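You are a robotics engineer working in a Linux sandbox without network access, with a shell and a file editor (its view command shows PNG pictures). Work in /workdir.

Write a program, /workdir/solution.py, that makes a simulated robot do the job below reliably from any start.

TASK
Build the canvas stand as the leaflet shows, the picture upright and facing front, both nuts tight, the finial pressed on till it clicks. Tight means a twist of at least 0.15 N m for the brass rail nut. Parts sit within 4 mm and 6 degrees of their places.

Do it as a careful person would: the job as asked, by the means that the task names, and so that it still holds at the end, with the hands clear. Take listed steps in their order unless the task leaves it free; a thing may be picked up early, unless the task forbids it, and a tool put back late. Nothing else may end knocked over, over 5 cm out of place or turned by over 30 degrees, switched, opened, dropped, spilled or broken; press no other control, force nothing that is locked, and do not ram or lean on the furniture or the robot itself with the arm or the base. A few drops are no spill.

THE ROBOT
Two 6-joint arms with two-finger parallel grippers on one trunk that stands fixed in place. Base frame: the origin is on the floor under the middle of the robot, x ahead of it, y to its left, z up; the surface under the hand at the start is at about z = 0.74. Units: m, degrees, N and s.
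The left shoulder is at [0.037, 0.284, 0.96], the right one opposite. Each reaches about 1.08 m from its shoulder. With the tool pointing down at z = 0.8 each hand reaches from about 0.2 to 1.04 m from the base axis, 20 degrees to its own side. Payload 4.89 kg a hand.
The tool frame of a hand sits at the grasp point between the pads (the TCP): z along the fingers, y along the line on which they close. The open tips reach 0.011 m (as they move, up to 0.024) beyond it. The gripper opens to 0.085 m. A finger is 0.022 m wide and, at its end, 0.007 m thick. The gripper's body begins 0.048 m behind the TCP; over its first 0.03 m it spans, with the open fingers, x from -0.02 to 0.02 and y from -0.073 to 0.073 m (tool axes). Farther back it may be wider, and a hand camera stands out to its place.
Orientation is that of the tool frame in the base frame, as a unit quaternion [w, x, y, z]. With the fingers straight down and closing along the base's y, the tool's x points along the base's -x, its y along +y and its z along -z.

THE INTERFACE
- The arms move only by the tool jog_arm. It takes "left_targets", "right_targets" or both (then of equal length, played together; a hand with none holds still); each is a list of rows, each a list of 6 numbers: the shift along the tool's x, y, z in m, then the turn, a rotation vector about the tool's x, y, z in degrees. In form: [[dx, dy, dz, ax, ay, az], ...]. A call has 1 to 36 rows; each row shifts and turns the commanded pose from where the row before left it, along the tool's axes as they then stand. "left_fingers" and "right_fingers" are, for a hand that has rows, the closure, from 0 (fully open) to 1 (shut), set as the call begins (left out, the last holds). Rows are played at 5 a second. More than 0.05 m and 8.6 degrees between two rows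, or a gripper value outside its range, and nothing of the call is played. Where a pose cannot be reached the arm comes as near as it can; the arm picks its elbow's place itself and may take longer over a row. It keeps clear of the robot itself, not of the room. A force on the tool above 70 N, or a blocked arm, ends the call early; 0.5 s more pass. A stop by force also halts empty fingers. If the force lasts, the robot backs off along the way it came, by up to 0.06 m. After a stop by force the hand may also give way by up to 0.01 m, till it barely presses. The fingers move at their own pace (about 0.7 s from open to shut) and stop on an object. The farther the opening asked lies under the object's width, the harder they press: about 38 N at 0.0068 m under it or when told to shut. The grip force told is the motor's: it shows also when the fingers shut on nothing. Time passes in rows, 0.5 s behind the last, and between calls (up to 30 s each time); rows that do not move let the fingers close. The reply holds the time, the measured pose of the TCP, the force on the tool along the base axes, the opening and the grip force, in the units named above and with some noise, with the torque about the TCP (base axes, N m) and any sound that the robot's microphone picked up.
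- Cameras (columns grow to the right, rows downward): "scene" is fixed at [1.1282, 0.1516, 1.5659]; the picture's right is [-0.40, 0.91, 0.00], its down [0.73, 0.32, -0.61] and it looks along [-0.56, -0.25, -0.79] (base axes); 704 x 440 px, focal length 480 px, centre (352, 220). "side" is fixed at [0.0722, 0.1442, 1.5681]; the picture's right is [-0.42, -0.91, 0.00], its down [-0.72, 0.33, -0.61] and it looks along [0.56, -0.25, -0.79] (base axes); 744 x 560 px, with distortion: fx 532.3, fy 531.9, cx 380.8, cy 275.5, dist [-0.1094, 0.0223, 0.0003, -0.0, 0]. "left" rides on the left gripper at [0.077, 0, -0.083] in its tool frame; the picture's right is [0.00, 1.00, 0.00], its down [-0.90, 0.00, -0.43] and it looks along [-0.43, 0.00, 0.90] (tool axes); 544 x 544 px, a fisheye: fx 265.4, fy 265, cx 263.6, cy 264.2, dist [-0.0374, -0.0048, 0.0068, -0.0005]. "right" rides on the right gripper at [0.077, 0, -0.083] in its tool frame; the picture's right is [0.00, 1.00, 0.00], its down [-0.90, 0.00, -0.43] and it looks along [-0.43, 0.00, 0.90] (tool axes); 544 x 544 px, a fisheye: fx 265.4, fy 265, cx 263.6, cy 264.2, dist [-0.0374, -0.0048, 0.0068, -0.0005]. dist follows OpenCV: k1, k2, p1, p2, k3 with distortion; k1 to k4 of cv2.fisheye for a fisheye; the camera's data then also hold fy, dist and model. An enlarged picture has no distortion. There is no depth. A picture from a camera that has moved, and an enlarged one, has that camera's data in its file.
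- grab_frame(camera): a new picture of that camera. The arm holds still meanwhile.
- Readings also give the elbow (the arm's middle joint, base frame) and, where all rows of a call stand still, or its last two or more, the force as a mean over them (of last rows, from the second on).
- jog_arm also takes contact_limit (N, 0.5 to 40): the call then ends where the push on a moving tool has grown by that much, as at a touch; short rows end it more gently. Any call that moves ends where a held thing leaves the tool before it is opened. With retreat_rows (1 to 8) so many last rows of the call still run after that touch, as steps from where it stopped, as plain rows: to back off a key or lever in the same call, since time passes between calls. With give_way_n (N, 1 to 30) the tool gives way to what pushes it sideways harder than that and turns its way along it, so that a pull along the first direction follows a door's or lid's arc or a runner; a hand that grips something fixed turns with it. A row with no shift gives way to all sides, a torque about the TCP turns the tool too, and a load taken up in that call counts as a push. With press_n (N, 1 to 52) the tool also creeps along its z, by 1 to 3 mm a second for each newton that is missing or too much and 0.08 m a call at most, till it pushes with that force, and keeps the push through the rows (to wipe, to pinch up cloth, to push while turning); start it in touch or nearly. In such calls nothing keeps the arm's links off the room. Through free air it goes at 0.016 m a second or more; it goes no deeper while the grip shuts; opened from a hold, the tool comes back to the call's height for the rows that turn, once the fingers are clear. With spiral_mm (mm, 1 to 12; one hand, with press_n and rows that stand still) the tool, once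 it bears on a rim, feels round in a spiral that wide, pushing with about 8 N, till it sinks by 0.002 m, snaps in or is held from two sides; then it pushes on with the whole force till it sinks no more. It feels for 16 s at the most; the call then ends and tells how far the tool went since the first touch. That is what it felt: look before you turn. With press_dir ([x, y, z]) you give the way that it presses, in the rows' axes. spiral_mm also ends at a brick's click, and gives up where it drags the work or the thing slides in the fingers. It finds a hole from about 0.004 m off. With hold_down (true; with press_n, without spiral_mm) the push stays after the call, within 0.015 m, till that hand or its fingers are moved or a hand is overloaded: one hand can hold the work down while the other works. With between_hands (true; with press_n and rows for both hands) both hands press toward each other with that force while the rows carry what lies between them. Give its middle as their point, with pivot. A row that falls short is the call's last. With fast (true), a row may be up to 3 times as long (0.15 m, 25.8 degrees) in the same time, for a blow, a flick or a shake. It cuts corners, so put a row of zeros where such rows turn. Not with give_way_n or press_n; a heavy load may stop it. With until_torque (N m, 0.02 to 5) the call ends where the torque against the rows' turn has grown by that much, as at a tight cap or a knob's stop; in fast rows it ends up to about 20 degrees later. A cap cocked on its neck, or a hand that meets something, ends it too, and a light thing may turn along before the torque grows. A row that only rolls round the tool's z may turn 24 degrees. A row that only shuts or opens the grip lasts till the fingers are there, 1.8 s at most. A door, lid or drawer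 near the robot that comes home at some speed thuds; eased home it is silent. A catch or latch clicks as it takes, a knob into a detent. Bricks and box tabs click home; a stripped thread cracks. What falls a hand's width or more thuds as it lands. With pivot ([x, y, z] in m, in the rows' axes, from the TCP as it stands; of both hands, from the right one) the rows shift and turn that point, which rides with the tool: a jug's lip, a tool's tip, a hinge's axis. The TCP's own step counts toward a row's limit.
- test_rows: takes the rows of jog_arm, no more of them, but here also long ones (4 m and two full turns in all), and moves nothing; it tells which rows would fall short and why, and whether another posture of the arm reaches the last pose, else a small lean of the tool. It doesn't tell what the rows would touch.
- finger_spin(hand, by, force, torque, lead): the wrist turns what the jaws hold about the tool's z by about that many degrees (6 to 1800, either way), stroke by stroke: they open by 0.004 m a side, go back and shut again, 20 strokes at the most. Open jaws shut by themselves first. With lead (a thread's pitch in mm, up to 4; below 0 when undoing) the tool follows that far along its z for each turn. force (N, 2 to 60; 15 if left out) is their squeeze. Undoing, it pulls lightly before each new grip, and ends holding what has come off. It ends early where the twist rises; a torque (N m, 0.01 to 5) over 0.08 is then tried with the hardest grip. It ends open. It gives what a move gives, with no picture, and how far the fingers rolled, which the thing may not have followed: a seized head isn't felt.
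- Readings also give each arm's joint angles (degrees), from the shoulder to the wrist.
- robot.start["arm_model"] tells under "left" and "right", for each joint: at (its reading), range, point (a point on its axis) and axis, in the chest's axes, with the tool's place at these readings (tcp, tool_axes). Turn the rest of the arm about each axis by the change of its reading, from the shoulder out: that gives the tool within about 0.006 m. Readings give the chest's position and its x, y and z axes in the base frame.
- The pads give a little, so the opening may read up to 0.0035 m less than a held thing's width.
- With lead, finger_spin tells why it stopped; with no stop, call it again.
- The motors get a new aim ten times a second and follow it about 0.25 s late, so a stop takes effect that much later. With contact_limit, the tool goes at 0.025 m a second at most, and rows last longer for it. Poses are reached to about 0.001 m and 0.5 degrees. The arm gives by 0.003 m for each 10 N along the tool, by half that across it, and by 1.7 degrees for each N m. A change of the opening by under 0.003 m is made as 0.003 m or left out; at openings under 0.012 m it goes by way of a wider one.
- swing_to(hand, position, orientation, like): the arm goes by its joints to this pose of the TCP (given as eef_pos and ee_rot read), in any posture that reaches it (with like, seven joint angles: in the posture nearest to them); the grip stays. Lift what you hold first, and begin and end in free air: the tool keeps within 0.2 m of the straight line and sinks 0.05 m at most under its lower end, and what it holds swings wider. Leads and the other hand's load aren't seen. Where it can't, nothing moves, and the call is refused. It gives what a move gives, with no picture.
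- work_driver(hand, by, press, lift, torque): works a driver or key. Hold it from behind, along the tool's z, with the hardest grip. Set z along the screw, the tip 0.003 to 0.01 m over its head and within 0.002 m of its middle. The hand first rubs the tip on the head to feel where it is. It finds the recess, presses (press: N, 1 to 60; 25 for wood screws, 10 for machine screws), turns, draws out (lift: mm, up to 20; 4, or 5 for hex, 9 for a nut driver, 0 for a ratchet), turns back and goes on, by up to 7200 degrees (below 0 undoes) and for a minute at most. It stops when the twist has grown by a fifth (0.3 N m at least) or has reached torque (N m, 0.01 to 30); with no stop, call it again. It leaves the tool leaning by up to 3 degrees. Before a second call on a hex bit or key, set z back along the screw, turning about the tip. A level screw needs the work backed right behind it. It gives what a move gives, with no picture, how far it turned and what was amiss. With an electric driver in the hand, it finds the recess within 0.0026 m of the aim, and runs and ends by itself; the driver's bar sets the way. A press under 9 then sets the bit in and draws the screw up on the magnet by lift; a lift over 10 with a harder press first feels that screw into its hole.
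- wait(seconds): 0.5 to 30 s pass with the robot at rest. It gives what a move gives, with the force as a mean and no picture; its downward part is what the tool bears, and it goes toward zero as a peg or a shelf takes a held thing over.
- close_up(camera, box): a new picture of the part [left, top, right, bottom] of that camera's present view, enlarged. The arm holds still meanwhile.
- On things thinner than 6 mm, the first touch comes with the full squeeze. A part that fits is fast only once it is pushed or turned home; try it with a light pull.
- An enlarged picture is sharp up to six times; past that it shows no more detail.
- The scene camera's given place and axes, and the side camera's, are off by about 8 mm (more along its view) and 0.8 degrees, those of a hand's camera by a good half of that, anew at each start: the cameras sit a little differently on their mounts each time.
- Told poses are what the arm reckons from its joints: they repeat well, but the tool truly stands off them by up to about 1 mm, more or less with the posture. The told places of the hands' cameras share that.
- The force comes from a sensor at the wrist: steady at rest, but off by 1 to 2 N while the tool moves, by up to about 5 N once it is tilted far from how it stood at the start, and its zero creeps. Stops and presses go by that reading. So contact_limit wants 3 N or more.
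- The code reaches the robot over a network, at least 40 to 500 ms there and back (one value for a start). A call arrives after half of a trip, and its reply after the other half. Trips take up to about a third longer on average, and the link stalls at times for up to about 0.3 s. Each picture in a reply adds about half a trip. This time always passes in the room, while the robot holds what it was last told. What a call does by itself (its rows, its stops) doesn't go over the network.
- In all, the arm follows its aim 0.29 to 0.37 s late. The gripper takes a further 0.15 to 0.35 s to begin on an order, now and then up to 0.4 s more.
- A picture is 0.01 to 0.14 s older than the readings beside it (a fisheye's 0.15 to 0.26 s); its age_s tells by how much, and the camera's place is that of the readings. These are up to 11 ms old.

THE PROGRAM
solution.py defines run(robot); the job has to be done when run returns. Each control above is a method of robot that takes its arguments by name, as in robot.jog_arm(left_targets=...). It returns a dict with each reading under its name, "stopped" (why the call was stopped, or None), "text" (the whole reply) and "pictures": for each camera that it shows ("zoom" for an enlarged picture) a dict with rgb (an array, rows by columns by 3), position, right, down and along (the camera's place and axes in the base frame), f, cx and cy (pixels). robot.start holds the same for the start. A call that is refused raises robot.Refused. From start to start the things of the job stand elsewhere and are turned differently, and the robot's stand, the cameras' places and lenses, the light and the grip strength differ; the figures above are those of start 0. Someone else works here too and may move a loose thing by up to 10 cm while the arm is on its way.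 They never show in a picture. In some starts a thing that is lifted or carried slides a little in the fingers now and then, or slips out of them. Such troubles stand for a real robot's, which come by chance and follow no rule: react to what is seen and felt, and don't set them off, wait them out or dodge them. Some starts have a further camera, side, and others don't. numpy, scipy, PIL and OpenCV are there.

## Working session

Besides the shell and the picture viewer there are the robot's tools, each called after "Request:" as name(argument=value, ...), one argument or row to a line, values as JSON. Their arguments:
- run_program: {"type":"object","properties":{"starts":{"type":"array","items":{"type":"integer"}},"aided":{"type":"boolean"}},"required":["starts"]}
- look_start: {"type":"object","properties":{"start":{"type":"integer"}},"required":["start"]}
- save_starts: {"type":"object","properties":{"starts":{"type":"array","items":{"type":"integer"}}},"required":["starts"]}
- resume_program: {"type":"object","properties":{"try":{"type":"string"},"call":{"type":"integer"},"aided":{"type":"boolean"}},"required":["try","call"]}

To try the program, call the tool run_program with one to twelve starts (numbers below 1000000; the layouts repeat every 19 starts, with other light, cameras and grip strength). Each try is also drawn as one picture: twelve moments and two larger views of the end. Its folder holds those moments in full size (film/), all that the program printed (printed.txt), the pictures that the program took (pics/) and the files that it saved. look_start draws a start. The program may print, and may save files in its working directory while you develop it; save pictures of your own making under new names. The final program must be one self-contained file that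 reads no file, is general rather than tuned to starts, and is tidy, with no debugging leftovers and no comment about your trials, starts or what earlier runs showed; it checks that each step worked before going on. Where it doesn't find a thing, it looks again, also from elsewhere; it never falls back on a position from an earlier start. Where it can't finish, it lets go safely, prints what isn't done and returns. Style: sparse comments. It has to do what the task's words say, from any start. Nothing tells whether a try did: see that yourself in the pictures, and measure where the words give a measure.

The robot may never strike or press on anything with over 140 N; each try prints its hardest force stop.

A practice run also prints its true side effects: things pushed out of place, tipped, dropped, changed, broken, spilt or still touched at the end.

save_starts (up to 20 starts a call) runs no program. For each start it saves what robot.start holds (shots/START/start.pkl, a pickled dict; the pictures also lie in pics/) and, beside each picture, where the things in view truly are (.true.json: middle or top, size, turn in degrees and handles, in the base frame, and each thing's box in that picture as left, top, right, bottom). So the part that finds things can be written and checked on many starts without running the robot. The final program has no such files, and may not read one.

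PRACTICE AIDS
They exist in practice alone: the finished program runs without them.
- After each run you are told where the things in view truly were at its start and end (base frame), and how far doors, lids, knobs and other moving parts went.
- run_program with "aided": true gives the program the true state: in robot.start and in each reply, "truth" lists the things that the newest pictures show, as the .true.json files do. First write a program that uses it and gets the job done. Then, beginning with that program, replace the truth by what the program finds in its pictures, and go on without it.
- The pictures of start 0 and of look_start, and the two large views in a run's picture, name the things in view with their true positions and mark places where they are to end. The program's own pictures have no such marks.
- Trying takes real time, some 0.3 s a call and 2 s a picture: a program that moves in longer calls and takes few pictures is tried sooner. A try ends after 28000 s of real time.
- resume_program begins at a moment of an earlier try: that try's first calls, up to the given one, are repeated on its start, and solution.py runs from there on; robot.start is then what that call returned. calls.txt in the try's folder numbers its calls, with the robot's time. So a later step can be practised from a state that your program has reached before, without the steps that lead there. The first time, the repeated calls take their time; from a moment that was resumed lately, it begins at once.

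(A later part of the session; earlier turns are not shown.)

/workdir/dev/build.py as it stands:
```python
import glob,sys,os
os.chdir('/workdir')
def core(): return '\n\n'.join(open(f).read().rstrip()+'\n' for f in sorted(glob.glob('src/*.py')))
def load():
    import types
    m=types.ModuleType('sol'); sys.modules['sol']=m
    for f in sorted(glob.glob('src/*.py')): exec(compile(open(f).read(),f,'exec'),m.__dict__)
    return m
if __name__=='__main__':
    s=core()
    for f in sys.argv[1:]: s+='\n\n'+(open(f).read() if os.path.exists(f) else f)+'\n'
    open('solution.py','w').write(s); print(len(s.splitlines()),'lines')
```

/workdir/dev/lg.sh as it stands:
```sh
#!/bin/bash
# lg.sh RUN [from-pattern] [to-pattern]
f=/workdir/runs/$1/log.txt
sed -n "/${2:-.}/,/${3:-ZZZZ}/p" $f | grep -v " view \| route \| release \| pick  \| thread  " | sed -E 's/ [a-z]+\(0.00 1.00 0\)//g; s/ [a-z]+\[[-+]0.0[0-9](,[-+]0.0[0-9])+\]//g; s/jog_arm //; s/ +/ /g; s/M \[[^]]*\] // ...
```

```bash
cd /workdir && cat src/f_plan.py
```

```text
# Where the parts belong, and how the hands can get them there

HOVER, LIFT, RAKE_GAP, SKEWS = 22, 55, 30, (0, 8, -8, 13, -13, 18, -18)
Move = namedtuple('Move', 'cost arm part grip spin skew stop stroke', defaults=[np.inf, None, None, None, SAME, 0, None, None])


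def skewed(tools, widths, skew):
    """The tool poses leant sideways, which reaches farther; the fingers square the part as they shut."""
    tips = tools[:, :3, 3] + 22 * tools[:, :3, 2]
    R = twist(np.c_[0 * tips, skew * np.cross(Z, tools[:, :3, 1])])
    return moved(R @ moved(tools, -tips), tips + np.outer(widths / 2 + 11, Z) * abs(np.radians(skew)))


class Seat:
    """A part's place on the foot.

    The part goes in along way, in its own axes, and meets a rim at each of the distances from home in rims.
    anchors pairs the seats that guide it with points at which they do; play is how it may sit, as for a knob.
    It is pushed with touch (N) on its way in, and with push at the end; let go, it sinks and tips forward by sag.
    """

    def __init__(self, foot, name, nominal, rims, anchors=(), way=-Z, play=(1, 1, 1, 1.5, 1.5, 1.5), touch=6, push=10, sag=(0, 0)):
        self.foot, self.shape, self.nominal, self.rims, self.anchors = foot, SHAPES[name], nominal, rims, anchors
        self.way, self.play, self.touch, self.push, self.part = way, np.array(play, float), touch, push, None
        self.sag = twist((0, 0, -sag[0], sag[1], 0, 0))
        half = {'ledge': SPAN, 'rail': SPAN, 'canvas': 55}.get(name, 0)
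        self.tips = [(x, 0, 37 * (name == 'peg')) for x in {-half, half}]

    @property
    def pose(self):
        nominal = self.foot.pose @ self.nominal
        rows, misses = [0.01 * np.eye(6)], [np.zeros(6)]
        for guide, point in self.anchors:
            stray = inv(nominal) @ guide.part.pose @ inv(guide.nominal) @ self.nominal if guide else SAME
            rows.append(np.c_[np.eye(3), np.radians(np.cross(np.eye(3), point)).T])
            misses.append(carry(stray, point) - point)
        return nominal @ twist(np.linalg.lstsq(np.concatenate(rows), np.concatenate(misses), rcond=None)[0])

    @property
    def inward(self):
        return self.pose[:3, :3] @ self.way

    def before(self, distance):
        return moved(self.pose, -distance * self.inward)

    @property
    def hover(self):
        """Where the part waits to be measured. The canvas keeps off the rail that it will lean on."""
        return self.before(self.rims[0] + HOVER) @ shift(0, -18 * (self.shape.name == 'canvas'), 0)

    def distance(self, part):
        return (self.pose[:3, 3] - part.pose[:3, 3]) @ self.inward

    def suits(self, grip):
        """What is screwed or pressed on has to be held straight from above."""
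        return grip.cost < CORNERED and (self.shape.name not in ('nut', 'finial') or grip.T[2, 2] < -0.99)

    def knob(self, part, scale=1):
        return Knob(part, scale * self.play, start=inv(part.parent.pose) @ self.pose @ self.sag)

    def holds(self, part, reach=2.6):
        """Whether the part is home. Only the canvas is free to stand aside; the others are guided once they are in."""
        v = offset(self.pose @ self.sag, part.pose)
        aside = reach if self.shape.name == 'canvas' else 6
        return abs(v[2]) < reach and np.abs(v[:2]).max() < aside and norm(v[3:5 + bool(self.shape.spins)]) < 5.5


def leaflet_steps(foot):
    """The seats in the leaflet's order."""
    def level(x, y, z):
        return BEAM @ shift(x, y, z - MORTISE)

    def guided(guide, *heights, x=0):
        return [(guide, (x + dx, 0, z)) for z in heights for dx in (-5, 5)]

    sides, standing = (-SPAN, SPAN), (0.25, 0.25, 0.6, 0.6, 0.6, 0.6)
    uprights = [Seat(foot, 'upright', level(x, 0, 0), [MORTISE], play=standing) for x in sides]
    pegs = [Seat(foot, 'peg', u.nominal @ frame((0, -25, PEG_LEVEL), Y, Z), [19], guided(u, 18, 32), Z,
                 (0.4, 0.4, 1, 1.5, 1.5, 0), 3, 3) for u in uprights]
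    ledge, rail = (Seat(foot, name, level(0, 0, z), rims, [a for u, x in zip(uprights, sides) for a in guided(u, 0, rims[-1], x=x)],
                        touch=touch, push=touch, sag=sag) for name, z, rims, touch, sag in (
        ('ledge', LEDGE_LEVEL, [150, 125], 4, (0.4, 3)), ('rail', RAIL_LEVEL, [25], 6, (-0.3, 0))))
    nuts = [Seat(foot, 'nut', level(x, 0, RAIL_LEVEL + 14), [11], guided(u, -50, 11), play=(0.4, 0.4, 1, 1, 1, 0), touch=4, push=4)
            for u, x in zip(uprights, sides)]
    mast = Seat(foot, 'mast', level(0, 0, 0), [RAIL_LEVEL + 14, LEDGE_LEVEL + 16, MORTISE],
                guided(None, MORTISE) + guided(rail, RAIL_LEVEL + 7), play=standing, push=15)
    canvas = Seat(foot, 'canvas', level(0, -22.8, LEDGE_LEVEL + 16), [8], guided(ledge, 0) + guided(rail, 116),
                  play=(2, 2, 1, 1.5, 1, 1.5), touch=4, push=3)
    clamp = Seat(foot, 'clamp', level(0, 0, CLAMP_LEVEL), [42, 32], guided(mast, 0, 32), touch=4, push=3, sag=(2.2, -0.8))
    pot = Seat(foot, 'pot', shift(0, -56.1, PLATE), [8], play=(1.5, 1.5, 1, 1, 1, 0), touch=4, push=3)
    finial = Seat(foot, 'finial', level(0, 0, MAST_LEVEL), [10], guided(mast, -50, 10), play=(0.4, 0.4, 1, 1.5, 1.5, 0), push=22)
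    return uprights + pegs + [ledge, rail] + nuts + [mast, canvas, clamp, pot, finial]


class Planner(Cell):
    def access(self, arm, part, tools, widths, out, reach):
        """The cost of each tool pose on the part: open fingers come along the tool, shut ones go along out."""
        stops = [(moved(tools, d * out), 0) for d in np.linspace(0, reach, 2 + int(reach // 30))]
        stops += [(backed(tools, d), OPENING) for d in (0, 20, 45, 70)]
        q = arm.solve(np.array([T for T, _ in stops])).reshape(len(stops), -1, 6)
        cost = np.where(np.abs(q - q[0]).max((0, 2)) < 60, arm.effort(q).max(0), np.inf)
        other, gaps = self.other(arm), np.full(len(tools), 30.0)
        solids = self.standing(part) + other.bulk(other.rest)[:7]
        for width in set(widths):
            balls = gripper_balls(width)
            lowest = (tools[:, 2, :3] @ balls[:, :3].T - balls[:, 3]).min(1) + tools[:, 2, 3] - self.table.T[2, 3]
            cost[(widths == width) & (lowest < 0)] = np.inf
            for k, (_, extra) in enumerate(stops):
                alive = np.flatnonzero((widths == width) & np.isfinite(cost) & (gaps > 1))
                if len(alive):
                    gaps[alive] = np.minimum(gaps[alive], arm.room(q[k, alive], gripper_balls(width + extra), solids + [self.top(12)]))
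        return np.where(gaps > 1, cost + 3 / np.maximum(gaps, 1), np.inf)

    def grip_costs(self, arm, part, poses, grips, out=Z, reach=LIFT):
        """A row of costs for each of the part's poses."""
        tools = (np.array(poses)[:, None] @ np.array([g.T for g in grips])).reshape(-1, 4, 4)
        widths = np.tile([g.width for g in grips], len(poses))
        _, first, back = np.unique(np.c_[tools.reshape(-1, 16), widths].round(2) + 0.0, True, True, axis=0)
        return self.access(arm, part, tools[first], widths[first], out, reach)[back].reshape(len(poses), -1)

    def skew_costs(self, arm, part, pose):
        """The costs of the grips on a lying part, a row for each skew; both fingers have to get at its sides."""
        widths, rows = np.array([g.width for g in part.shape.grips]), []
        for skew in SKEWS:
            tools, bite = skewed(pose @ np.array([g.T for g in part.shape.grips]), widths, skew), np.zeros(len(widths))
            for side in (1, -1) * bool(skew):
                tips = [np.einsum('nij,nj->ni', tools[:, :3], [(x, side * (w / 2 - 1), 23.5, 1) for w in widths]) for x in (-9, 9)]
                bite[np.min([s.distance(p) for s in part.solids(pose) for p in tips], 0) > 0] = np.inf
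            rows.append(self.access(arm, part, tools, widths, Z, LIFT) + abs(skew) / 3 + bite)
        return np.array(rows)

    def cheapest(self, part, poses, elsewhere):
        """For each pose, the cheapest grip there, counting each arm's costs for the grips elsewhere."""
        best, grips, spins = [Move()] * len(poses), part.shape.grips, part.shape.turns
        for arm, extra in elsewhere.items():
            usable = np.flatnonzero(np.isfinite(extra))
            if len(usable) and len(poses):
                costs = self.grip_costs(arm, part, [T @ s for T in poses for s in spins], [grips[i] for i in usable])
                for n, table in enumerate(costs.reshape(len(poses), len(spins), -1) + extra[usable]):
                    k, i = np.unravel_index(table.argmin(), table.shape)
                    if table[k, i] < best[n].cost:
                        best[n] = Move(table[k, i], arm, part, grips[usable[i]], spins[k])
        return best

    def berth(self, part, poses, barred=()):
        """For each pose of the part, its gap to other things, and how far it sticks out beyond the mat."""
        points = part.shape.balls[:, :3] @ poses[:, :3, :3].transpose(0, 2, 1) + poses[:, None, :3, 3]
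        mat = Solid(self.table.T @ self.mat.T, self.mat.half + [0, 0, 500], False)
        return clearance([*self.standing(part), *barred], points, part.shape.balls[:, 3], 50), mat.distance(points).max(1)

    def stops(self, part, rank, seed, barred):
        """Poses of that rank in which the part can be laid down on the mat, the roomiest first."""
        rests, rng, count = [r for r, k in zip(part.shape.rests, part.shape.ranks) if k == rank], np.random.default_rng(seed), 3000
        places = grid(Solid(self.table.T @ self.mat.T, self.mat.half - [20, 20, 0], False), 15)
        poses = moved(twist(np.pad(rng.uniform(0, 360, (count, 1)), ((0, 0), (5, 0)))) @ rng.choice(rests, count),
                      rng.choice(places, count) * [1, 1, 0] + self.table.T[:3, 3])
        gaps, beyond = self.berth(part, poses, barred)
        gaps = np.minimum(gaps, 15 - beyond)
        poses = poses[gaps > 8][np.argsort(-(gaps + rng.uniform(0, 15, count))[gaps > 8])]
        return np.r_[poses[:200], some(poses[200:], 400)]

    def by_stop(self, part, prices, ends, seed, barred=()):
        """The best move to a stop from where the part gets to its seat, or is nearer to lying the right way up."""
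        grips, best, rank = part.shape.grips, Move(), part.shape.rank(part.pose[2, :3])
        starts = {arm: self.skew_costs(arm, part, part.pose) for arm in self.arms}
        firsts = {arm: starts[arm].min(0) + 0.3 * prices[arm] for arm in self.arms}
        for goal in range(max(rank - 1, 0), rank + 1):
            onward = {arm: np.where([g.rank < goal for g in grips], prices[arm], ends[arm]) for arm in self.arms}
            stops = self.stops(part, goal, seed, barred)
            for n in range(0, len(stops), 20):
                if not np.isfinite(list(firsts.values())).any() or best.arm and (n >= 60 or best.cost < 10 * goal + 5):
                    break
                pairs = [(on, stop) for on, stop in zip(self.cheapest(part, stops[n:n + 20], onward), stops[n:]) if on.arm]
                for (on, stop), there in zip(pairs, self.cheapest(part, [stop for _, stop in pairs], firsts)):
                    if there.cost + on.cost + 2 + 10 * goal < best.cost:
                        column = [g is there.grip for g in grips].index(True)
                        best = Move(there.cost + on.cost + 2 + 10 * goal, there.arm, part, there.grip, SAME,
                                    SKEWS[starts[there.arm][:, column].argmin()], stop @ there.spin)
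        return best

    def slides(self, part, seed):
        """Free shifts over the mat to where a grip gets at the part, the best first."""
        rng, found = np.random.default_rng(seed), []
        for azimuth, distance in itertools.product(range(0, 360, 20), (25, 50, 85, 130, 170)):
            poses = np.array([moved(part.pose, d * heading(azimuth)) for d in np.linspace(0, distance, 18)])
            gaps, beyond = self.berth(part, poses)
            if gaps.min() > min(gaps[0] - 1, 5) and beyond[-1] < max(beyond[0], 10):
                cost = min(self.skew_costs(arm, part, poses[-1]).min() for arm in self.arms)
                found.append((cost + distance / 50 + rng.uniform(0, min(seed, 3)), azimuth, distance))
        return [(azimuth, distance) for cost, azimuth, distance in sorted(found) if np.isfinite(cost)]

    def by_drag(self, part, seed):
        """A move that drags the part, with shut fingers on its top."""
        length = part.pose[:3, np.argmax(np.ptp(part.shape.corners, axis=0))]
        spots = part.middle + np.outer((0, 0.4, -0.4), length) * np.ptp(carry(part.pose, part.shape.corners) @ length) / 2
        tools = np.array([frame(part.surface(spot, Z) + 11 * bool(tilt) * heading(a, tilt), heading(a, tilt - 90), side * heading(a + 90))
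                          for spot in spots for tilt in (0, 30, 50) for a in range(0, 360, 30) for side in (1, -1)])
        tools = backed(tools, fingertip(0))
        for azimuth, distance in self.slides(part, seed):
            for arm in self.arms:
                costs = self.access(arm, part, tools, np.zeros(len(tools)), heading(azimuth), distance)
                if np.isfinite(costs).any():
                    tool = tools[np.argmin(costs + np.linspace(0, 2, len(tools)))]
                    return Move(0, arm, part, Grip(inv(part.pose) @ tool, 0, 0), stop=moved(part.pose, distance * heading(azimuth)))
        return Move()

    def by_rake(self, part, seed):
        """A move that picks up the mast, draws the part nearer with its tip, and lays it down again."""
        mast = next((t for t in self.things if t.shape.name == 'mast' and t.parent is self.table and t is not part), None)
        with self.without(mast):
            slides = self.slides(part, seed) if mast else []
        for azimuth, distance in slides[:8]:
            way, grips = heading(azimuth), mast.shape.grips
            tip = np.r_[(part.surface(part.middle, -way) - RAKE_GAP * way)[:2], self.table.T[2, 3] + 5]
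            starts = np.array([backed(frame(tip, -heading(azimuth + a, slope), Z) @ turn(0, 0, roll), MAST_LEVEL + 10)
                               for a in (0, 20, -20) for slope in (45, 35, 28) for roll in (90, 270)])
            with self.without(part):
                sweep = [moved(starts, d * way) for d in np.linspace(0, distance + RAKE_GAP, 4)]
                blocked = np.where(np.min([self.berth(mast, poses)[0] for poses in sweep], 0) > 5, 0.1 * np.arange(len(starts)), np.inf)
                costs = {arm: np.max([self.grip_costs(arm, mast, poses, grips) for poses in sweep], 0) + blocked[:, None] for arm in self.arms}
            barred = [Solid(s.T, s.half + 50, s.round) for s in part.solids(moved(part.pose, distance * way))]
            move = self.by_stop(mast, {arm: costs[arm].min(0) for arm in self.arms}, dict.fromkeys(self.arms, 0), seed, barred)
            if move.arm:
                start = starts[costs[move.arm][:, [g is move.grip for g in grips].index(True)].argmin()]
                return move._replace(stroke=(part, start, way, distance))
        return Move()

    def plan(self, seat, parts, shunned, seed):
        """The next move toward the seat: straight there, by way of a stop, or one that makes the part easier to get at."""
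        grips, reach = seat.shape.grips, seat.rims[0] + HOVER
        prices = {arm: np.array([g.cost + 2 * shunned.count((arm, id(g))) for g in grips]) for arm in self.arms}
        ends = {arm: np.where([seat.suits(g) for g in grips], prices[arm], np.inf)
                + self.grip_costs(arm, None, [seat.pose], grips, -seat.inward, reach)[0] for arm in self.arms}
        if not np.isfinite(list(ends.values())).any():
            raise Trouble('no hand gets to the place of the %s' % seat.shape.name)
        moves = [self.cheapest(part, [part.pose], ends)[0] for part in parts]
        if not any(m.cost < 4 for m in moves):
            moves += [self.by_stop(part, prices, ends, seed) for part in parts]
        for resort in (self.by_drag, self.by_rake):
            if not any(m.arm for m in moves):
                moves += [resort(part, seed) for part in parts]
        if not any(m.arm for m in moves):
            raise Trouble('no grip gets the %s to its place' % seat.shape.name)
        return min(moves, key=lambda m: m.cost)
```

```bash
cd /workdir && cat src/g_job.py
```

```text
# The job

FIRM, SLIDING = (0.8, 0.5, 0.8, 0.3, 1, 0.3), (3, 0.6, 3, 0.4, 3, 0.4)
HOPS = [(0, 0), (0, 0), (0, 0.7), (0, -0.7), (1, 0), (-1, 0), (0, 1.4), (0, -1.4), (0, 0)]
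NUT_TORQUE = 0.25


def picture(view, canvas):
    """Whether the view shows the canvas's painted face, and whether its sky is at the canvas's top."""
    T = canvas.chain(view.tools)[-1][1]
    y = 8 * np.sign(carry(inv(T), view.camera[:3, 3])[1])
    points = carry(T, [[(x, y, z) for x in range(-56, 57, 8)] for z in (12, 24, 60, 120, 156, 168)])
    r, g, b = np.moveaxis(view.sample(view.rgb, points, np.nan), -1, 0)
    total = r + g + b + 20
    return np.nanmedian((r + b - 2 * g) / total) > 0.12, np.nanmedian(((b - g) / total)[4:]) > np.nanmedian(((b - g) / total)[:2])


class Handler(Planner):
    """Picks loose parts up and lays them down."""

    def sight(self, arm, part):
        """Corrects a part's pose from the arm's camera, unless the fingers hide it."""
        views = self.look((arm, np.r_[carry(part.pose, part.shape.corners), ball(part.middle, 25)]))
        knob = lying(part, 4) if part.parent is self.table else Knob(part, [2, 2, 2, 2, 2, 2 * bool(part.shape.spins)])
        if not sure(refit(views, [knob], self.things)) and len(views[0].visible(part, self.things)) > 24:
            views[0].prepare([t for t in self.things if t is not part])
            if not plain(refit(views, [knob], self.things, [spot(views, knob, 4)])):
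                raise Missing('the %s is not where it was' % part.shape.name)

    def reach_for(self, move, opening):
        """Brings the fingers close to the part, and gives the tool pose for the grip."""
        arm, part = move.arm, move.part

        def tool():
            return skewed((part.pose @ move.spin @ move.grip.T)[None], np.array([move.grip.width]), move.skew)[0]

        arm.fingers(opening)
        self.go(arm, arm.solve(backed(tool(), 70))[0])
        self.sight(arm, part)
        self.make_way(arm, arm.solve(tool()))
        try:
            if arm.line(backed(tool(), 28), 5, 1, contact_limit=8):
                raise Missing('the fingers met something above the %s' % part.shape.name)
            self.sight(arm, part)
        except Missing:
            arm.line(backed(tool(), 70), 12)
            raise
        return tool()

    def grasp(self, move):
        arm, part, grip = move.arm, move.part, move.grip
        tool = self.reach_for(move, grip.width + OPENING)
        arm.line(backed(tool, -3 * bool(move.skew)), 4 - 2 * bool(move.skew), contact_limit=5)
        if offset(arm.T, tool)[2] < 3:
            arm.fingers(grip.width - 7)
        if not -3.6 < arm.width - grip.width < 2.5 + abs(move.skew) / 5 or arm.squeeze < 8:
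            arm.fingers(grip.width + OPENING)
            arm.line(backed(tool, 70), 12)
            raise Missing('the fingers did not get the %s' % part.shape.name)
        arm.held, arm.grasp, arm.source = part, grip, part.pose @ move.spin
        part.T, part.parent = inv(grip.T), arm

    def drag(self, move):
        arm, part = move.arm, move.part
        way = (move.stop - part.pose)[:3, 3]
        tool = self.reach_for(move, 0)
        arm.line(moved(tool, 8 * Z), 5, contact_limit=8)
        arm.nudge(-14 * Z, 2, contact_limit=4)
        arm.nudge(way, 4, press_n=10, press_dir=(-arm.T[2, :3]).tolist())
        part.put(moved(part.pose, (arm.T - tool)[:3, 3] * [1, 1, 0]), self.table)
        arm.line(backed(moved(arm.T, 10 * Z), 50), 12, 1)
        arm.fingers(40)
        self.refind(part)

    def rake(self, arm, part, start, way, distance):
        mast = arm.held
        self.go(arm, arm.solve(moved(start, LIFT * Z) @ inv(mast.T))[0])
        self.make_way(arm, arm.solve(moved(start, distance * way) @ inv(mast.T)))
        arm.line(start @ inv(mast.T), 5, contact_limit=3.5)
        before = arm.T
        arm.nudge((distance + RAKE_GAP / 2) * way, 5, contact_limit=8)
        part.put(moved(part.pose, max((arm.T - before)[:3, 3] @ way - RAKE_GAP / 2, 0) * way), self.table)
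        arm.nudge(LIFT * Z - 10 * way, 12)

    def in_hand(self, arm, views, knobs=()):
        """Corrects the held part's pose, and gives its knob. A slide is believed only where it fits plainly better."""
        part = arm.held
        firm, sliding = (Knob(part, sigma, inv(part.T) @ shift(0, 0, 10)) for sigma in (FIRM, SLIDING))
        share, kept = fit(views, [part], [firm, *knobs], self.things)[part].share, part.T
        score = refit(views, [sliding, *knobs], self.things) if share < 0.85 else None
        if score and sure(score) and score.share > share + 0.1:
            return Knob(part, FIRM, firm.pivot)
        part.T = kept if share > 0.4 else firm.start
        return firm

    def release(self, arm, parent):
        part, arm.held = arm.held, None
        part.put(part.pose, parent)
        self.withdraw(arm)

    def withdraw(self, arm):
        arm.fingers(arm.grasp.width + OPENING)
        arm.line(backed(arm.T, 70), 12, 1)

    def set_down(self, arm, pose):
        part = arm.held

        def tool(height):
            return moved(pose, height * Z) @ inv(part.T)

        self.go(arm, arm.solve(tool(LIFT))[0])
        self.in_hand(arm, self.look((arm, carry(part.pose, part.shape.corners))))
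        if not arm.line(tool(10), 5, contact_limit=5):
            arm.line(tool(-6), 1, contact_limit=3.5)
        self.release(arm, self.table)
        part.put(moved(pose, (part.middle - carry(pose, part.shape.middle)) * [1, 1, 0]), self.table)
        part.settle()

    def gone(self, thing, views):
        """Whether the views show the thing's place, and not the thing."""
        before, shown = thing.T, sum(len(v.visible(thing, self.things)) for v in views) > 50
        absent = shown and fit(views, [thing], [lying(thing, 3)], self.things)[thing].share < 0.35
        thing.T = before
        return absent

    def refind(self, part):
        """Looks for a part that was moved or has fallen: round where it was, and then all over the mat."""
        centre = np.r_[part.middle[:2], self.table.T[2, 3]]
        points, side = patch(centre, 130 + part.shape.radius), unit((centre - self.things[1].middle) * [1, 1, 0] + 150 * Z)
        views = [self.inspect(points, (380, 330, 450), along(way), aim=18) for way in (Z + side, Z)]
        area, self.things = box((-140, 140), (-140, 140), (-1, 1), shift(*centre[:2], 0)), [t for t in self.things if t is not part]
        others = [t for t in self.things if t.shape.name in LOOSE and t.parent is self.table]
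        while True:
            self.gather(views, area, True)
            self.sweep(True)
            knocked, others = [t for t in others if self.gone(t, views)], []
            if not knocked:
                return self.fence()
            self.things = [t for t in self.things if t not in knocked]


class Job(Handler):
    def __init__(self, robot):
        super().__init__(robot)
        self.seats, self.watcher = [], None

    def stand(self):
        return [self.foot] + [s.part for s in self.seats if s.part]

    def second_camera(self, views):
        """The knobs for how far the arms disagree."""
        return [Knob(v.tools[v.arm], 2 * self.slack, start=v.told) for v in views if v.arm is not views[0].arm]

    def observe(self, views, knob, guides=(), play=2):
        """Corrects the poses of the knob's part, the foot and the guiding seats' parts; tells whether the stand was seen."""
        fitted = {s: s.knob(s.part) for s in self.seats if s.part}
        knobs = [knob, lying(self.foot, play, 1, 0.2), *fitted.values(), *self.second_camera(views)]
        before = {k.body: k.body.T for k in knobs}
        scores = fit(views, [knob.body] + self.stand(), knobs, self.things)
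        steady = any(sure(scores[t]) for t in self.stand())
        for seat, k in fitted.items():
            k.limit(1.7)
            if seat not in guides:
                seat.part.T = before[seat.part]
        if not steady:
            for body, T in before.items():
                body.T = T
        return steady

    def mouth(self, seat, rim, radius):
        """Points round the place where the part meets the rim."""
        return np.concatenate([ball(p, radius) for p in carry(seat.before(rim), seat.tips)])

    def post_watcher(self, arm, seat):
        """Brings the idle arm's camera to where it sees the first rim from another side."""
        rim, inward, edges = seat.rims[0], seat.inward, seat.shape.edges[:, :3]
        near = edges[norm(edges[:, None] - seat.tips, axis=2).min(1) < 22][:12]
        points = np.r_[self.mouth(seat, rim, 22), carry(seat.before(rim + 4), near)]
        tools = [seat.before(d) @ inv(arm.held.T) for d in (rim + 4, rim + HOVER, rim / 2, 0)]
        own = unit(carry(tools[0], MOUNT[:3, 3]) - points.mean(0))

        def wish(ways, _):
            return 3 * (ways @ own) ** 2 + 4 * np.abs(ways @ inward + 0.4)

        watcher, far = self.other(arm), 170 + np.ptp(points, axis=0).max() * 0.6
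        rolled = [tools[0] @ turn(0, 0, a) for a in range(30, 360, 30) if seat.shape.name == 'nut']
        postures = np.r_[arm.solve(tools + rolled + [backed(tools[-1], 70)]), [arm.q]]
        postures = postures[np.isfinite(postures).all(1)]
        try:
            watcher.travel(self.vantage([watcher], points, (far, 1.3 * far, 1.7 * far), wish, [arm.held], postures)[1])
            self.watcher = watcher
        except Trouble:
            self.watcher = None
            self.make_way(arm, postures)

    def measure(self, arm, seat, rim, radius=40):
        part, points = arm.held, self.mouth(seat, rim, radius)
        views = self.look((arm, np.r_[points, carry(part.pose, part.shape.corners)]), *[(self.watcher, points)] * bool(self.watcher))
        knob = self.in_hand(arm, views, self.second_camera(views))
        return self.observe(views, knob, [guide for guide, _ in seat.anchors], radius / 25)

    def approach(self, arm, seat):
        """Brings the held part up to the seat's first rim."""
        part, rim = arm.held, seat.rims[0]
        self.go(arm, arm.solve(seat.hover @ inv(part.T))[0])
        self.post_watcher(arm, seat)
        arm.line(seat.hover @ inv(part.T))
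        if not self.measure(arm, seat, rim, 80):
            raise Trouble('the stand is not where it was')
        tools, widths = (seat.pose @ inv(part.T))[None], np.array([arm.grasp.width])
        slid = norm(offset(inv(part.T), arm.grasp.T)) > 4
        if slid and not np.isfinite(self.access(arm, part, tools, widths, -seat.inward, rim + 12)[0]):
            raise Trouble('the %s has slid too far in the fingers' % part.shape.name)
        arm.line(seat.before(rim + 12) @ inv(part.T), 5, 1, contact_limit=seat.touch + 3)
        self.measure(arm, seat, rim)

    def thread(self, arm, seat, rim):
        """Gets the held part past the rim."""
        part = arm.held

        def tool(distance, hop):
            return seat.before(distance) @ shift(*hop, 0) @ inv(part.T)

        for hop in HOPS:
            arm.line(tool(rim + 4, hop), 3, 1, contact_limit=seat.touch + 3)
            self.measure(arm, seat, rim)
            if seat.distance(part) < rim + 9:
                arm.line(tool(rim + 2, hop), 2)
                arm.nudge((seat.distance(part) - max(rim - 6, 0)) * seat.inward, 1, contact_limit=seat.touch)
                if seat.distance(part) < rim - 3:
                    return
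            arm.nudge(-7 * seat.inward)
        raise Trouble('the %s does not go in' % part.shape.name)

    def press(self, arm, seat, force):
        arm.nudge((seat.distance(arm.held) + 5 + force / 1.8) * seat.inward, 2, contact_limit=force)

    def push_home(self, arm, seat):
        part = arm.held
        for more in (0, 2, 4):
            self.press(arm, seat, seat.push + more)
            self.measure(arm, seat, 0)
            aside = abs(offset(seat.pose, part.pose)[0])
            if seat.holds(part) and (seat.shape.name != 'canvas' or aside < 1.2):
                return
            arm.nudge(-5 * seat.inward)
            if seat.distance(part) > seat.rims[-1] + 2:
                self.thread(arm, seat, min(seat.rims, key=lambda rim: abs(rim + 5 - seat.distance(part))))
            else:
                arm.line(seat.before(seat.distance(part)) @ inv(part.T), 1, 1, contact_limit=seat.touch + 3)
        self.press(arm, seat, seat.push)

    def screw(self, arm, seat):
        """Turns the held nut down its stud till it is tight."""
        self.watcher, nut, arm.held = None, arm.held, None
        height = np.clip(seat.distance(nut), 0, seat.rims[0])
        for _ in range(5):
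            nut.put(seat.before(height), self.foot)
            coaxial = frame(carry(nut.pose, arm.grasp.T[:3, 3]), seat.inward, arm.T[:3, 1])
            if norm(offset(arm.T, coaxial)) > 1.5:
                arm.fingers(arm.grasp.width + OPENING)
                arm.line(coaxial, 2, 1, contact_limit=6)
            reply = self.call('finger_spin', hand=arm.name, by=900, force=15, torque=NUT_TORQUE, lead=1)
            tight, height = 'torque asked' in (reply['stopped'] or ''), max(height - 2.5, 0)
            if tight:
                break
        self.withdraw(arm)
        return tight

    def click(self, arm, seat, snaps):
        """Presses the finial on till it is heard to snap: in the grip first, then with shut fingers on its top."""
        for force in (seat.push, seat.push + 10):
            if self.snaps == snaps:
                self.press(arm, seat, force)
        self.release(arm, self.foot)
        if self.snaps == snaps:
            arm.fingers(0)
            above = frame(carry(seat.pose, (24 + fingertip(0) + 14) * Z), seat.inward, arm.T[:3, 1])
            arm.line(above, 5, 1, contact_limit=8)
            arm.nudge(45 * seat.inward, 2, contact_limit=40)
            arm.line(backed(above, 30), 12)
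            arm.fingers(arm.grasp.width + OPENING)
        return self.snaps > snaps

    def insert(self, arm, seat):
        """Takes the held part home, lets go of it, and tells whether it is fast."""
        part, snaps = arm.held, self.snaps
        for rim in seat.rims:
            if seat.distance(part) > rim - 3:
                self.thread(arm, seat, rim)
        if seat.shape.name == 'nut':
            return self.screw(arm, seat)
        if seat.shape.name == 'finial':
            return self.click(arm, seat, snaps)
        self.push_home(arm, seat)
        self.release(arm, self.foot)
        return True

    def find_on_seat(self, seat, part, views=()):
        """Looks for the part in its seat or on the way there, from elsewhere too if need be."""
        before, points = part.pose, np.r_[self.mouth(seat, 0, 40), carry(seat.pose, seat.shape.corners)]
        starts = [inv(self.foot.pose) @ seat.before(d) for d in np.arange(0, seat.rims[0] + 8, 6)]
        part.put(part.pose, self.foot)
        for way in (None, Z - self.foot.pose[:3, 1], Z + 0.5 * self.foot.pose[:3, 0]):
            if way is not None:
                views = [self.inspect(points, 150 + seat.shape.radius * np.array([1.2, 1.8, 2.6]), along(way), ignore=[part])]
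            knob = seat.knob(part, 3)
            if views and sure(refit(views, [knob, *self.second_camera(views)], self.things, starts)):
                self.observe(views, knob)
                return True
        part.put(before, self.foot)
        return False

    def regrip(self, seat, part, shunned):
        """Takes hold of a part that is on the stand but not home."""
        grips = [g for g in part.shape.grips if seat.suits(g)]
        moves = [Move(cost + g.cost + 2 * shunned.count((arm, id(g))), arm, part, g) for arm in self.arms
                 for cost, g in zip(self.grip_costs(arm, part, [part.pose, seat.pose], grips, -seat.inward, 10).sum(0), grips)]
        move = min(moves, key=lambda m: m.cost)
        if not np.isfinite(move.cost):
            raise Trouble('no hand gets at the %s on the stand' % part.shape.name)
        return move

    def orient(self, canvas):
        """Turns the canvas's frame so that the picture is on its front, with the purple sky at the top."""
        T = canvas.pose
        first = np.sign((self.foot.middle - canvas.middle) @ T[:3, 1] + 1e3 * T[2, 1])
        for side in (first, -first):
            normal = side * T[:3, 1] + 0.7 * Z
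            view = self.inspect(carry(T, canvas.shape.corners), (300, 360, 430), along(normal), ignore=[canvas])
            if not sure(refit([view], [lying(canvas, 4)], self.things)):
                raise Missing('the canvas is not where it was')
            shown, upright = picture(view, canvas)
            if shown:
                behind = carry(inv(canvas.pose), view.camera[:3, 3])[1] > 0
                canvas.T = canvas.T @ shift(*canvas.shape.middle) @ turn(0, 180 * (not upright), 0) @ turn(0, 0, 180 * behind)
                canvas.T = canvas.T @ shift(*-canvas.shape.middle)
                canvas.settle()
                return
        raise Trouble('no picture shows on the canvas')

    def find_stand(self):
        view = self.inspect(patch(self.foot.middle, 260), (450, 400, 520), ignore=self.stand(), aim=18)
        if not sure(refit([view], [lying(self.foot, 3)], self.things)):
            area = box((-130, 130), (-130, 130), (-1, 1), self.foot.T)
            foot, score = self.locate(self.foot.shape, [view], area, [t for t in self.things if t not in self.stand()], pitch=6)
            if score.share > 0.4 and score.worst > 0.25:
                self.foot.T = foot.T

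    def unload(self, seat):
        """Takes a held part off the stand and back to where it came from; failing that, lets go of it low."""
        for arm in [a for a in self.arms if a.held]:
            part = arm.held
            astray = norm(part.pose[:3, 3] - seat.before(seat.distance(part))[:3, 3])
            try:
                if astray < 12 and seat.distance(part) < seat.rims[0] + HOVER:
                    arm.nudge((seat.distance(part) - seat.rims[0] - HOVER) * seat.inward, 4, contact_limit=15)
                self.set_down(arm, arm.source)
            except Slipped:
                raise
            except Trouble:
                arm.nudge(-400 * Z, 5, contact_limit=5)
                self.release(arm, self.table)
                raise Missing('the %s could not be taken back' % part.shape.name)

    def attempt(self, seat, shunned, seed):
        """One go at the seat, or one move toward it."""
        if seat.shape.name in self.missing():
            self.sweep(True)
        parts = [t for t in self.things if t.shape is seat.shape and not t.seat]
        if not parts:
            raise Trouble('no %s was found' % seat.shape.name)
        self.busy = next((t for t in parts if t.parent is self.foot), parts[0])
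        engaged = self.busy.parent is self.foot
        if seat.shape.name == 'canvas' and not engaged:
            self.orient(self.busy)
        move = self.regrip(seat, self.busy, shunned) if engaged else self.plan(seat, parts, shunned, seed)
        arm, part, source = move.arm, move.part, move.arm.source
        self.busy, self.tried = part, (arm, id(move.grip))
        if not move.grip.width:
            return self.drag(move)
        self.grasp(move)
        if engaged:
            arm.source = source
            self.post_watcher(arm, seat)
        else:
            arm.nudge(LIFT * Z, 12)
            if move.stroke:
                self.rake(arm, *move.stroke)
            if move.stop is not None:
                return self.set_down(arm, move.stop)
            self.approach(arm, seat)
        fast = self.insert(arm, seat)
        points = np.r_[self.mouth(seat, 0, 40), carry(seat.pose, seat.shape.corners)]
        if not self.find_on_seat(seat, part, self.look(*[(a, points) for a in (arm, self.watcher) if a])):
            raise Missing('the %s is not in its place' % part.shape.name)
        if fast and seat.holds(part, 3):
            seat.part, part.seat = part, seat

    def recover(self, seat, trouble):
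        """Frees the hands and finds out where things are."""
        part = self.busy
        try:
            self.unload(seat)
        except (Slipped, Missing) as worse:
            trouble = worse
        if isinstance(trouble, Slipped):
            arm = self.tried[0]
            arm.fingers(arm.grasp.width + OPENING)
            if arm.room(arm.solve(backed(arm.T, 60)), arm.outline(), self.obstacles(part))[0] > 0:
                arm.line(backed(arm.T, 60), 12)
            near = norm(part.pose[:3, 3] - seat.before(seat.distance(part))[:3, 3]) < 30
            if near and self.find_on_seat(seat, part):
                return
        if isinstance(trouble, (Slipped, Missing)):
            self.refind(part)
        else:
            self.find_stand()

    def step(self, seat):
        shunned, reasons, trouble, self.busy, self.tried = [], [], None, None, None
        for count in range(16):
            try:
                if trouble:
                    self.recover(seat, trouble)
                trouble = None
                self.attempt(seat, shunned, count)
            except Trouble as error:
                print('Setback:', error)
                trouble = error
                if not isinstance(error, Slipped):
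                    shunned.append(self.tried)
                    reasons.append(str(error))
                    if reasons.count(str(error)) == 4:
                        break
            if seat.part:
                return
        raise Trouble('the %s could not be fitted' % seat.shape.name)

    def review(self):
        """The seats whose parts are seen to be out of place."""
        points = np.concatenate([carry(t.pose, t.shape.corners) for t in self.stand()])
        views = [self.inspect(points, (330, 400, 480), along(self.foot.pose[:3, :3] @ way), ignore=self.stand())
                 for way in ((0.7, -1, 0.7), (-0.7, -1, 0.7))]
        knobs = [lying(self.foot, 3, 1, 0.2)] + [s.knob(s.part, 2) for s in self.seats]
        scores = fit(views, self.stand(), knobs + [Knob(views[1].tools[views[1].arm], 2 * self.slack)], self.things)
        return [s for s in self.seats if sure(scores[s.part]) and not s.holds(s.part, 4)
                or scores[s.part].share < 0.25 and sum(len(v.visible(s.part, self.things)) for v in views) > 40]

    def build(self):
        self.survey()
        self.seats = leaflet_steps(self.foot)
        for seat in self.seats:
            self.step(seat)
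        for seat in self.review():
            print('Not sure that the %s is still in its place.' % seat.shape.name)

    def stand_clear(self):
        for arm in self.arms:
            try:
                self.unload(next(s for s in self.seats if not s.part)) if arm.held else None
            except Trouble as trouble:
                print('While letting go:', trouble)
            try:
                self.go(arm, arm.rest)
            except Trouble as trouble:
                print('While drawing back:', trouble)


def run(robot):
    job = Job(robot)
    try:
        job.build()
        print('The canvas stand is built.')
    except Exception as trouble:
        left = [s.shape.name for s in job.seats if not s.part] or LOOSE
        print('Stopped: %s. Not fitted: %s.' % (trouble, ', '.join(left)))
    job.stand_clear()
```

```bash
cd /workdir; cat dev/hooks.py; cat dev/res.py; cat dev/rng.sh
```

```text
# ---- dev hooks (not in the final program)
import pickle as _pk, time as _tm, os as _os, traceback as _tb
np.set_printoptions(precision=1, suppress=True, linewidth=220)
_LOG = open('log.txt', 'w') if not globals().get('OFFLINE') else None
_S = dict(clock=0, nv=0, nf=0, ncall=0, cell=None, t0=_tm.time())
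def log(*a):
    t = '%6.1f c%d ' % (_S['clock'], _S['ncall']) + ' '.join(str(x) for x in a)
    if _LOG: _LOG.write(t + '\n'); _LOG.flush()
    else: __import__("builtins").print(t)
def tname(b):
    return b.shape.name if hasattr(b, 'shape') else getattr(b, 'name', 'lens' if isinstance(b.parent, Arm) else 'tool')
def dump_state(c):
    def ref(p): return ('arm', p.name) if isinstance(p, Arm) else ('table',) if p is c.table else ('thing', c.things.index(p))
    return dict(slack=c.slack, fisheye=[{k: v for k, v in a.fisheye.items() if k != 'rgb'} for a in c.arms], table=c.table.T, mat=tuple(c.mat), clutter=[tuple(s) for s in c.clutter],
                things=[dict(name=t.shape.name, T=t.T, parent=ref(t.parent), up=t.up, level=t.level, seat=t.seat and 1 + c.seats.index(t.seat)) for t in c.things],
                arms=[dict(T=a.T, q=a.q, width=a.width, lens=a.lens.T, trim=a.trim, grasp=a.grasp and tuple(a.grasp)) for a in c.arms])
def load_state(c, d, arms=True):
    c.table.T = d['table']; c.mat = Solid(*d['mat']); c.clutter = [Solid(*s) for s in d['clutter']]
    c.things = [Thing(SHAPES[t['name']], t['T'], c.table) for t in d['things']]
    c.foot = c.things[0] if c.things else None; c.slack = d.get('slack', c.slack); c.seats = leaflet_steps(c.foot) if c.foot else []
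    for a, e in zip(c.arms, d['arms']):
        a.lens.T = e['lens']; a.grasp = e['grasp'] and Grip(*e['grasp']); a.held = None
        if arms: a.T, a.q, a.width, a.trim = e['T'], e['q'], e['width'], e['trim']
    for t, e in zip(c.things, d['things']):
        p = e['parent']; t.up, t.level = e['up'], e['level']
        if p[0] == 'arm': t.parent = c.arms[p[1] == 'right']; t.parent.held = t
        if p[0] == 'thing': t.parent = c.things[p[1]]
        if e['seat']:
            t.seat = c.seats[e['seat'] - 1]; t.seat.part = t
def overlay(view, things, around, reach=0.9):
    im = cv2.resize(view.raw, None, fx=1.5, fy=1.5, interpolation=cv2.INTER_CUBIC)
    for t in things:
        e = view.visible(t, around)
        if len(e) < 1: continue
        m = view.match(t.chain(view.tools)[-1][1], e, reach)
        for uv, g in zip(view.project(m.points), m.good):
            cv2.circle(im, tuple(int(((x + .5) * 1.5 - .5) * 8) for x in uv), 11, (0, 255, 0) if g else (255, 0, 60), -1, 16, 3)
    return im
def save_jpg(name, im): cv2.imwrite(name, im[..., ::-1], [1, 88])
_vi = View.__init__
def _vinit(self, arm, picture, tools, hands):
    _vi(self, arm, picture, tools, hands); self.raw = np.ascontiguousarray(picture['rgb']); self.id = _S['nv']; _S['nv'] += 1; _S['ncall'] += 1
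    if _LOG:
        d = {k: v for k, v in picture.items() if k != 'rgb'}; d['png'] = cv2.imencode('.png', self.raw)[1]
        _pk.dump(dict(picture=d, arm=arm.name, state=dump_state(arm.cell)), open('v%03d.pkl' % self.id, 'wb'))
        log('view', self.id, arm.name, 'f', self.f, 'eye', self.camera[:3, 3], 'faint %.1f' % self.faint, 'cam-tcp', offset(arm.T, self.told)[:3])
View.__init__ = _vinit
_fit = fit; _quiet = [0]
def fit(views, things, knobs, around, *a, **k):
    t0 = _tm.process_time(); before = [kn.body.T for kn in knobs]; r = _fit(views, things, knobs, around, *a, **k)
    if not _quiet[0]:
        log('fit', _S['nf'], 'views', [v.id for v in views], ' '.join('%s(%.2f %.2f %d)' % (tname(t), *r[t]) for t in things), '%.1fs' % (_tm.process_time() - t0))
        log('      ', ' '.join('%s%s' % (tname(kn.body), np.array2string(kn.value(), precision=2, floatmode='fixed', sign='+').replace(' ', ',')) for kn in knobs))
        if _LOG:
            for v in views: save_jpg('f%03d_%03d.jpg' % (_S['nf'], v.id), overlay(v, things, around))
        _S['nf'] += 1
    return r
_loc = Cell.locate
def _locate(self, shape, views, area, known, *a, **k):
    t0 = _tm.process_time(); _quiet[0] += 1
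    try: t, s = _loc(self, shape, views, area, known, *a, **k)
    finally: _quiet[0] -= 1
    log('locate', shape.name, [v.id for v in views], '(%.2f %.2f %d)' % tuple(s), t and t.middle, t and t.pose[:3, 0].round(2).tolist(), t and t.up, '%.1fs' % (_tm.process_time() - t0))
    return t, s
Cell.locate = _locate
_call = Cell.call
def _ccall(self, tool, **k):
    _S['cell'] = self; r = _call(self, tool, **k)
    if tool == 'close_up':
        if 'heard' in r['text']: log('   close_up', r['text'][-200:])
        return r
    _S['clock'] = r['clock']; _S['ncall'] += 1
    h = k.get('hand') or ('left' if 'left_targets' in k else 'right'); a = self.arms[h == 'right']
    rows = np.array(k.get(h + '_targets', [[0] * 6])); extra = {x: y for x, y in k.items() if 'targets' not in x}
    tail = [l for l in r['text'].split('\n') if not l.startswith(('left_', 'right_', 'chest', 'clock')) and 'joints allow a turn' not in l]
    log('  ', tool, h[0], len(rows), 'd', rows[:, :3].sum(0) * 1000, extra or '', '->', a.T[:3, 3], 'F', a.force, 'M', r[h + '_wrist_torque'], 'w %.1f/%.0f' % (a.width, a.squeeze),
        ' '.join(tail).replace('the force on the tool changed by as much as was asked; the commanded pose now lies on the row\'s line, as far along as the tool got', 'TOUCH'))
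    return r
Cell.call = _ccall
def wrap(cls, name, show=lambda self, r, *a, **k: ''):
    f = getattr(cls, name)
    def g(self, *a, **k):
        t0 = _tm.process_time()
        try: r = f(self, *a, **k)
        except Trouble as e:
            log('!!', name, type(e).__name__, e); raise
        log(name, show(self, r, *a, **k), '%.1fs' % (_tm.process_time() - t0)); return r
    setattr(cls, name, g)
wrap(Cell, 'vantage', lambda s, r, *a, **k: '%s %s' % (r[0].name, r[1].round()))
wrap(Arm, 'route', lambda s, r, *a, **k: '%s %d legs' % (s.name, len(r)))
wrap(Cell, 'find_mat', lambda s, r, *a, **k: '%s %s' % (s.mat.T[:3, 3], s.mat.half))

def _mv(s, mv, *a, **k):
    P = mv.part.pose @ mv.spin @ mv.grip.T
    return '%s %s cost %.1f w %.0f at %s z %s cam %s skew %d stop %s' % (mv.part.shape.name, mv.arm.name, mv.cost, mv.grip.width, mv.grip.T[:3, 3], P[:3, 2], P[:3, 0], mv.skew, mv.stop is not None and (carry(mv.stop, mv.part.shape.middle), mv.stop[2, :3], mv.stroke and mv.stroke[2:]))
wrap(Planner, 'plan', _mv)
def _rel(s, r, arm, seat, *a, **k):
    return '%s seat->part ' % (r,) + np.array2string(offset(seat.pose, arm.held.pose), precision=2) + ' slid %s foot %s' % (offset(arm.grasp.T, inv(arm.held.T)), s.foot.T[:3, 3])
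wrap(Job, 'measure', _rel)
wrap(Job, 'find_on_seat', lambda s, r, seat, part, *a: '%s %s seat->part %s holds %s' % (part.shape.name, r, np.array2string(offset(seat.pose, part.pose), precision=2), seat.holds(part, 3)))
wrap(Job, 'regrip', _mv)
wrap(Job, 'review', lambda s, r: str([x.shape.name for x in r]) + ''.join('\n   %-8s seat %s foot %s' % (x.shape.name, offset(x.pose, x.part.pose), offset(s.foot.pose @ x.nominal, x.part.pose)) for x in s.seats))
for _n in ('grasp', 'set_down', 'thread', 'sight', 'refind', 'find_stand', 'unload', 'approach', 'orient', 'recover', 'drag', 'rake'): wrap(Job, _n)
for _n in ('screw', 'click'): wrap(Job, _n, lambda s, r, *a: str(r))
wrap(Arm, 'travel', lambda s, r, *a, **k: s.name)
_refit = refit
def refit(views, knobs, around, *a):
    t0 = _tm.process_time(); _quiet[0] += 1; t = knobs[0].body; before = t.T
    try: r = _refit(views, knobs, around, *a)
    finally: _quiet[0] -= 1
    log('refit', _S['nf'], 'views', [v.id for v in views], '%s(%.2f %.2f %d)' % (tname(t), *r), 'by', offset(before @ knobs[0].pivot, t.T @ knobs[0].pivot), '%.1fs' % (_tm.process_time() - t0))
    if _LOG and (not sure(r) or len(knobs) == 1):
        for v in views: save_jpg('f%03d_%03d.jpg' % (_S['nf'], v.id), overlay(v, [t], around))
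    _S['nf'] += 1
    return r
_step = Job.step
def _jstep(self, seat):
    k = self.seats.index(seat)
    if seat.part: return
    if k >= globals().get('UPTO', 99): raise Trouble('dev stop')
    if k == 0: mark(self, 0)
    _step(self, seat); mark(self, k + 1)
Job.step = _jstep
_build = Job.build
def _jbuild(self):
    try: _build(self)
    except Trouble: raise
    except Exception: log(_tb.format_exc()); _print('EXC', _tb.format_exc()[-300:]); raise
Job.build = _jbuild
_print = print
def print(*a):
    log('PRINT', *a); _print('[%d c%d]' % (_S['clock'], _S['ncall']), *a)
def mark(c, name):
    _pk.dump(dict(dump_state(c), call=_S['ncall']), open('state_%s.pkl' % name, 'wb')); log('== MARK', name, 'call', _S['ncall'])
def resumed(robot, blob):
    import base64, types
    d = _pk.loads(base64.b64decode(blob)); _S['ncall'] = d['call']
    start = dict(robot.start); start['pictures'] = {n: dict(f, rgb=np.zeros((544, 544, 3), np.uint8)) for n, f in zip(('left', 'right'), d['fisheye'])}
    class R:
        def __getattr__(s, n): return start if n == 'start' else getattr(robot, n)
    c = Job(R()); load_state(c, d); return c

_pic = picture
def picture(view, canvas):
    r = _pic(view, canvas); log('picture', view.id, r); return r

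_run = run
def run(robot):
    global Job
    try:
        if 'BLOB' in globals():
            c = resumed(robot, BLOB); c.survey = lambda: None
            globals()['leaflet_steps'] = lambda foot: c.seats
            Job = lambda robot: c
        _run(robot)
    except Exception as e:
        log(_tb.format_exc()); _print('EXC', repr(e))
    _print(_S['clock'], 'calls', _S['ncall'], 'cpu %.0f wall %.0f' % (_tm.process_time(), _tm.time() - _S['t0']))
"""res.py RUN MARK UPTO [test file]: builds solution.py to resume from a mark"""
import sys,base64,pickle,subprocess
run,mk,upto=sys.argv[1:4]; b=open(f'/workdir/runs/{run}/state_{mk}.pkl','rb').read()
subprocess.run(['python3','/workdir/dev/build.py','dev/hooks.py','BLOB=%r\nUPTO=%s'%(base64.b64encode(b).decode(),upto)]+sys.argv[4:])
print('resume',run,'call',pickle.loads(b)['call'])
#!/bin/bash
# rng.sh RUN c0 c1 : compact log between calls
W=${W:-200} /workdir/dev/lg.sh $1 | awk -v a=$2 -v b=$3 '{n=substr($2,2)+0} n>=a && n<=b' | grep -v " fit \|^ *[0-9.]* c[0-9]* [a-z]*\[\| vantage\| travel [lr]\| sight$\| grasp$" | sed -E 's/^ *[0-9.]+ //'
```

```bash
cd /workdir && grep -n "MARK\|PRINT\|plan mast\|regrip" runs/024_start144/log.txt | cut -c1-220
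```

```text
155: 120.0 c38 == MARK 0 call 38
229: 167.1 c68 == MARK 1 call 68
331: 237.2 c112 == MARK 2 call 112
434: 315.9 c155 == MARK 3 call 155
549: 398.9 c204 == MARK 4 call 204
632: 463.7 c239 == MARK 5 call 239
730: 551.3 c282 == MARK 6 call 282
795: 774.0 c311 == MARK 7 call 311
868: 979.6 c343 == MARK 8 call 343
869: 979.6 c343 plan mast left cost 4.9 w 22 at [ 0.  20.9 45.6] z [ 0.1 -0.7 -0.7] cam [ 0.1 -0.7  0.7] skew 0 stop (array([633.4,  17.6, 746.4]), array([0., 1., 0.]), None) 1.2s
910:1081.2 c361 plan mast left cost 0.8 w 22 at [  0.  -22.5 242.6] z [-0.5 -0.1 -0.9] cam [-0.9 -0.2  0.5] skew 0 stop False 0.2s
1055:1149.8 c418 PRINT Setback: the mast does not go in
1078:1174.6 c427 plan mast left cost 0.9 w 22 at [  0.  -22.3 241. ] z [-0.3 -0.  -1. ] cam [-0.9 -0.2  0.3] skew 0 stop False 0.2s
1216:1249.2 c485 == MARK 9 call 485
1299:1301.9 c516 == MARK 10 call 516
1378:1350.0 c549 == MARK 11 call 549
1447:1392.3 c577 == MARK 12 call 577
1521:1451.2 c610 == MARK 13 call 610
1548:1458.5 c614 PRINT The canvas stand is built.
```

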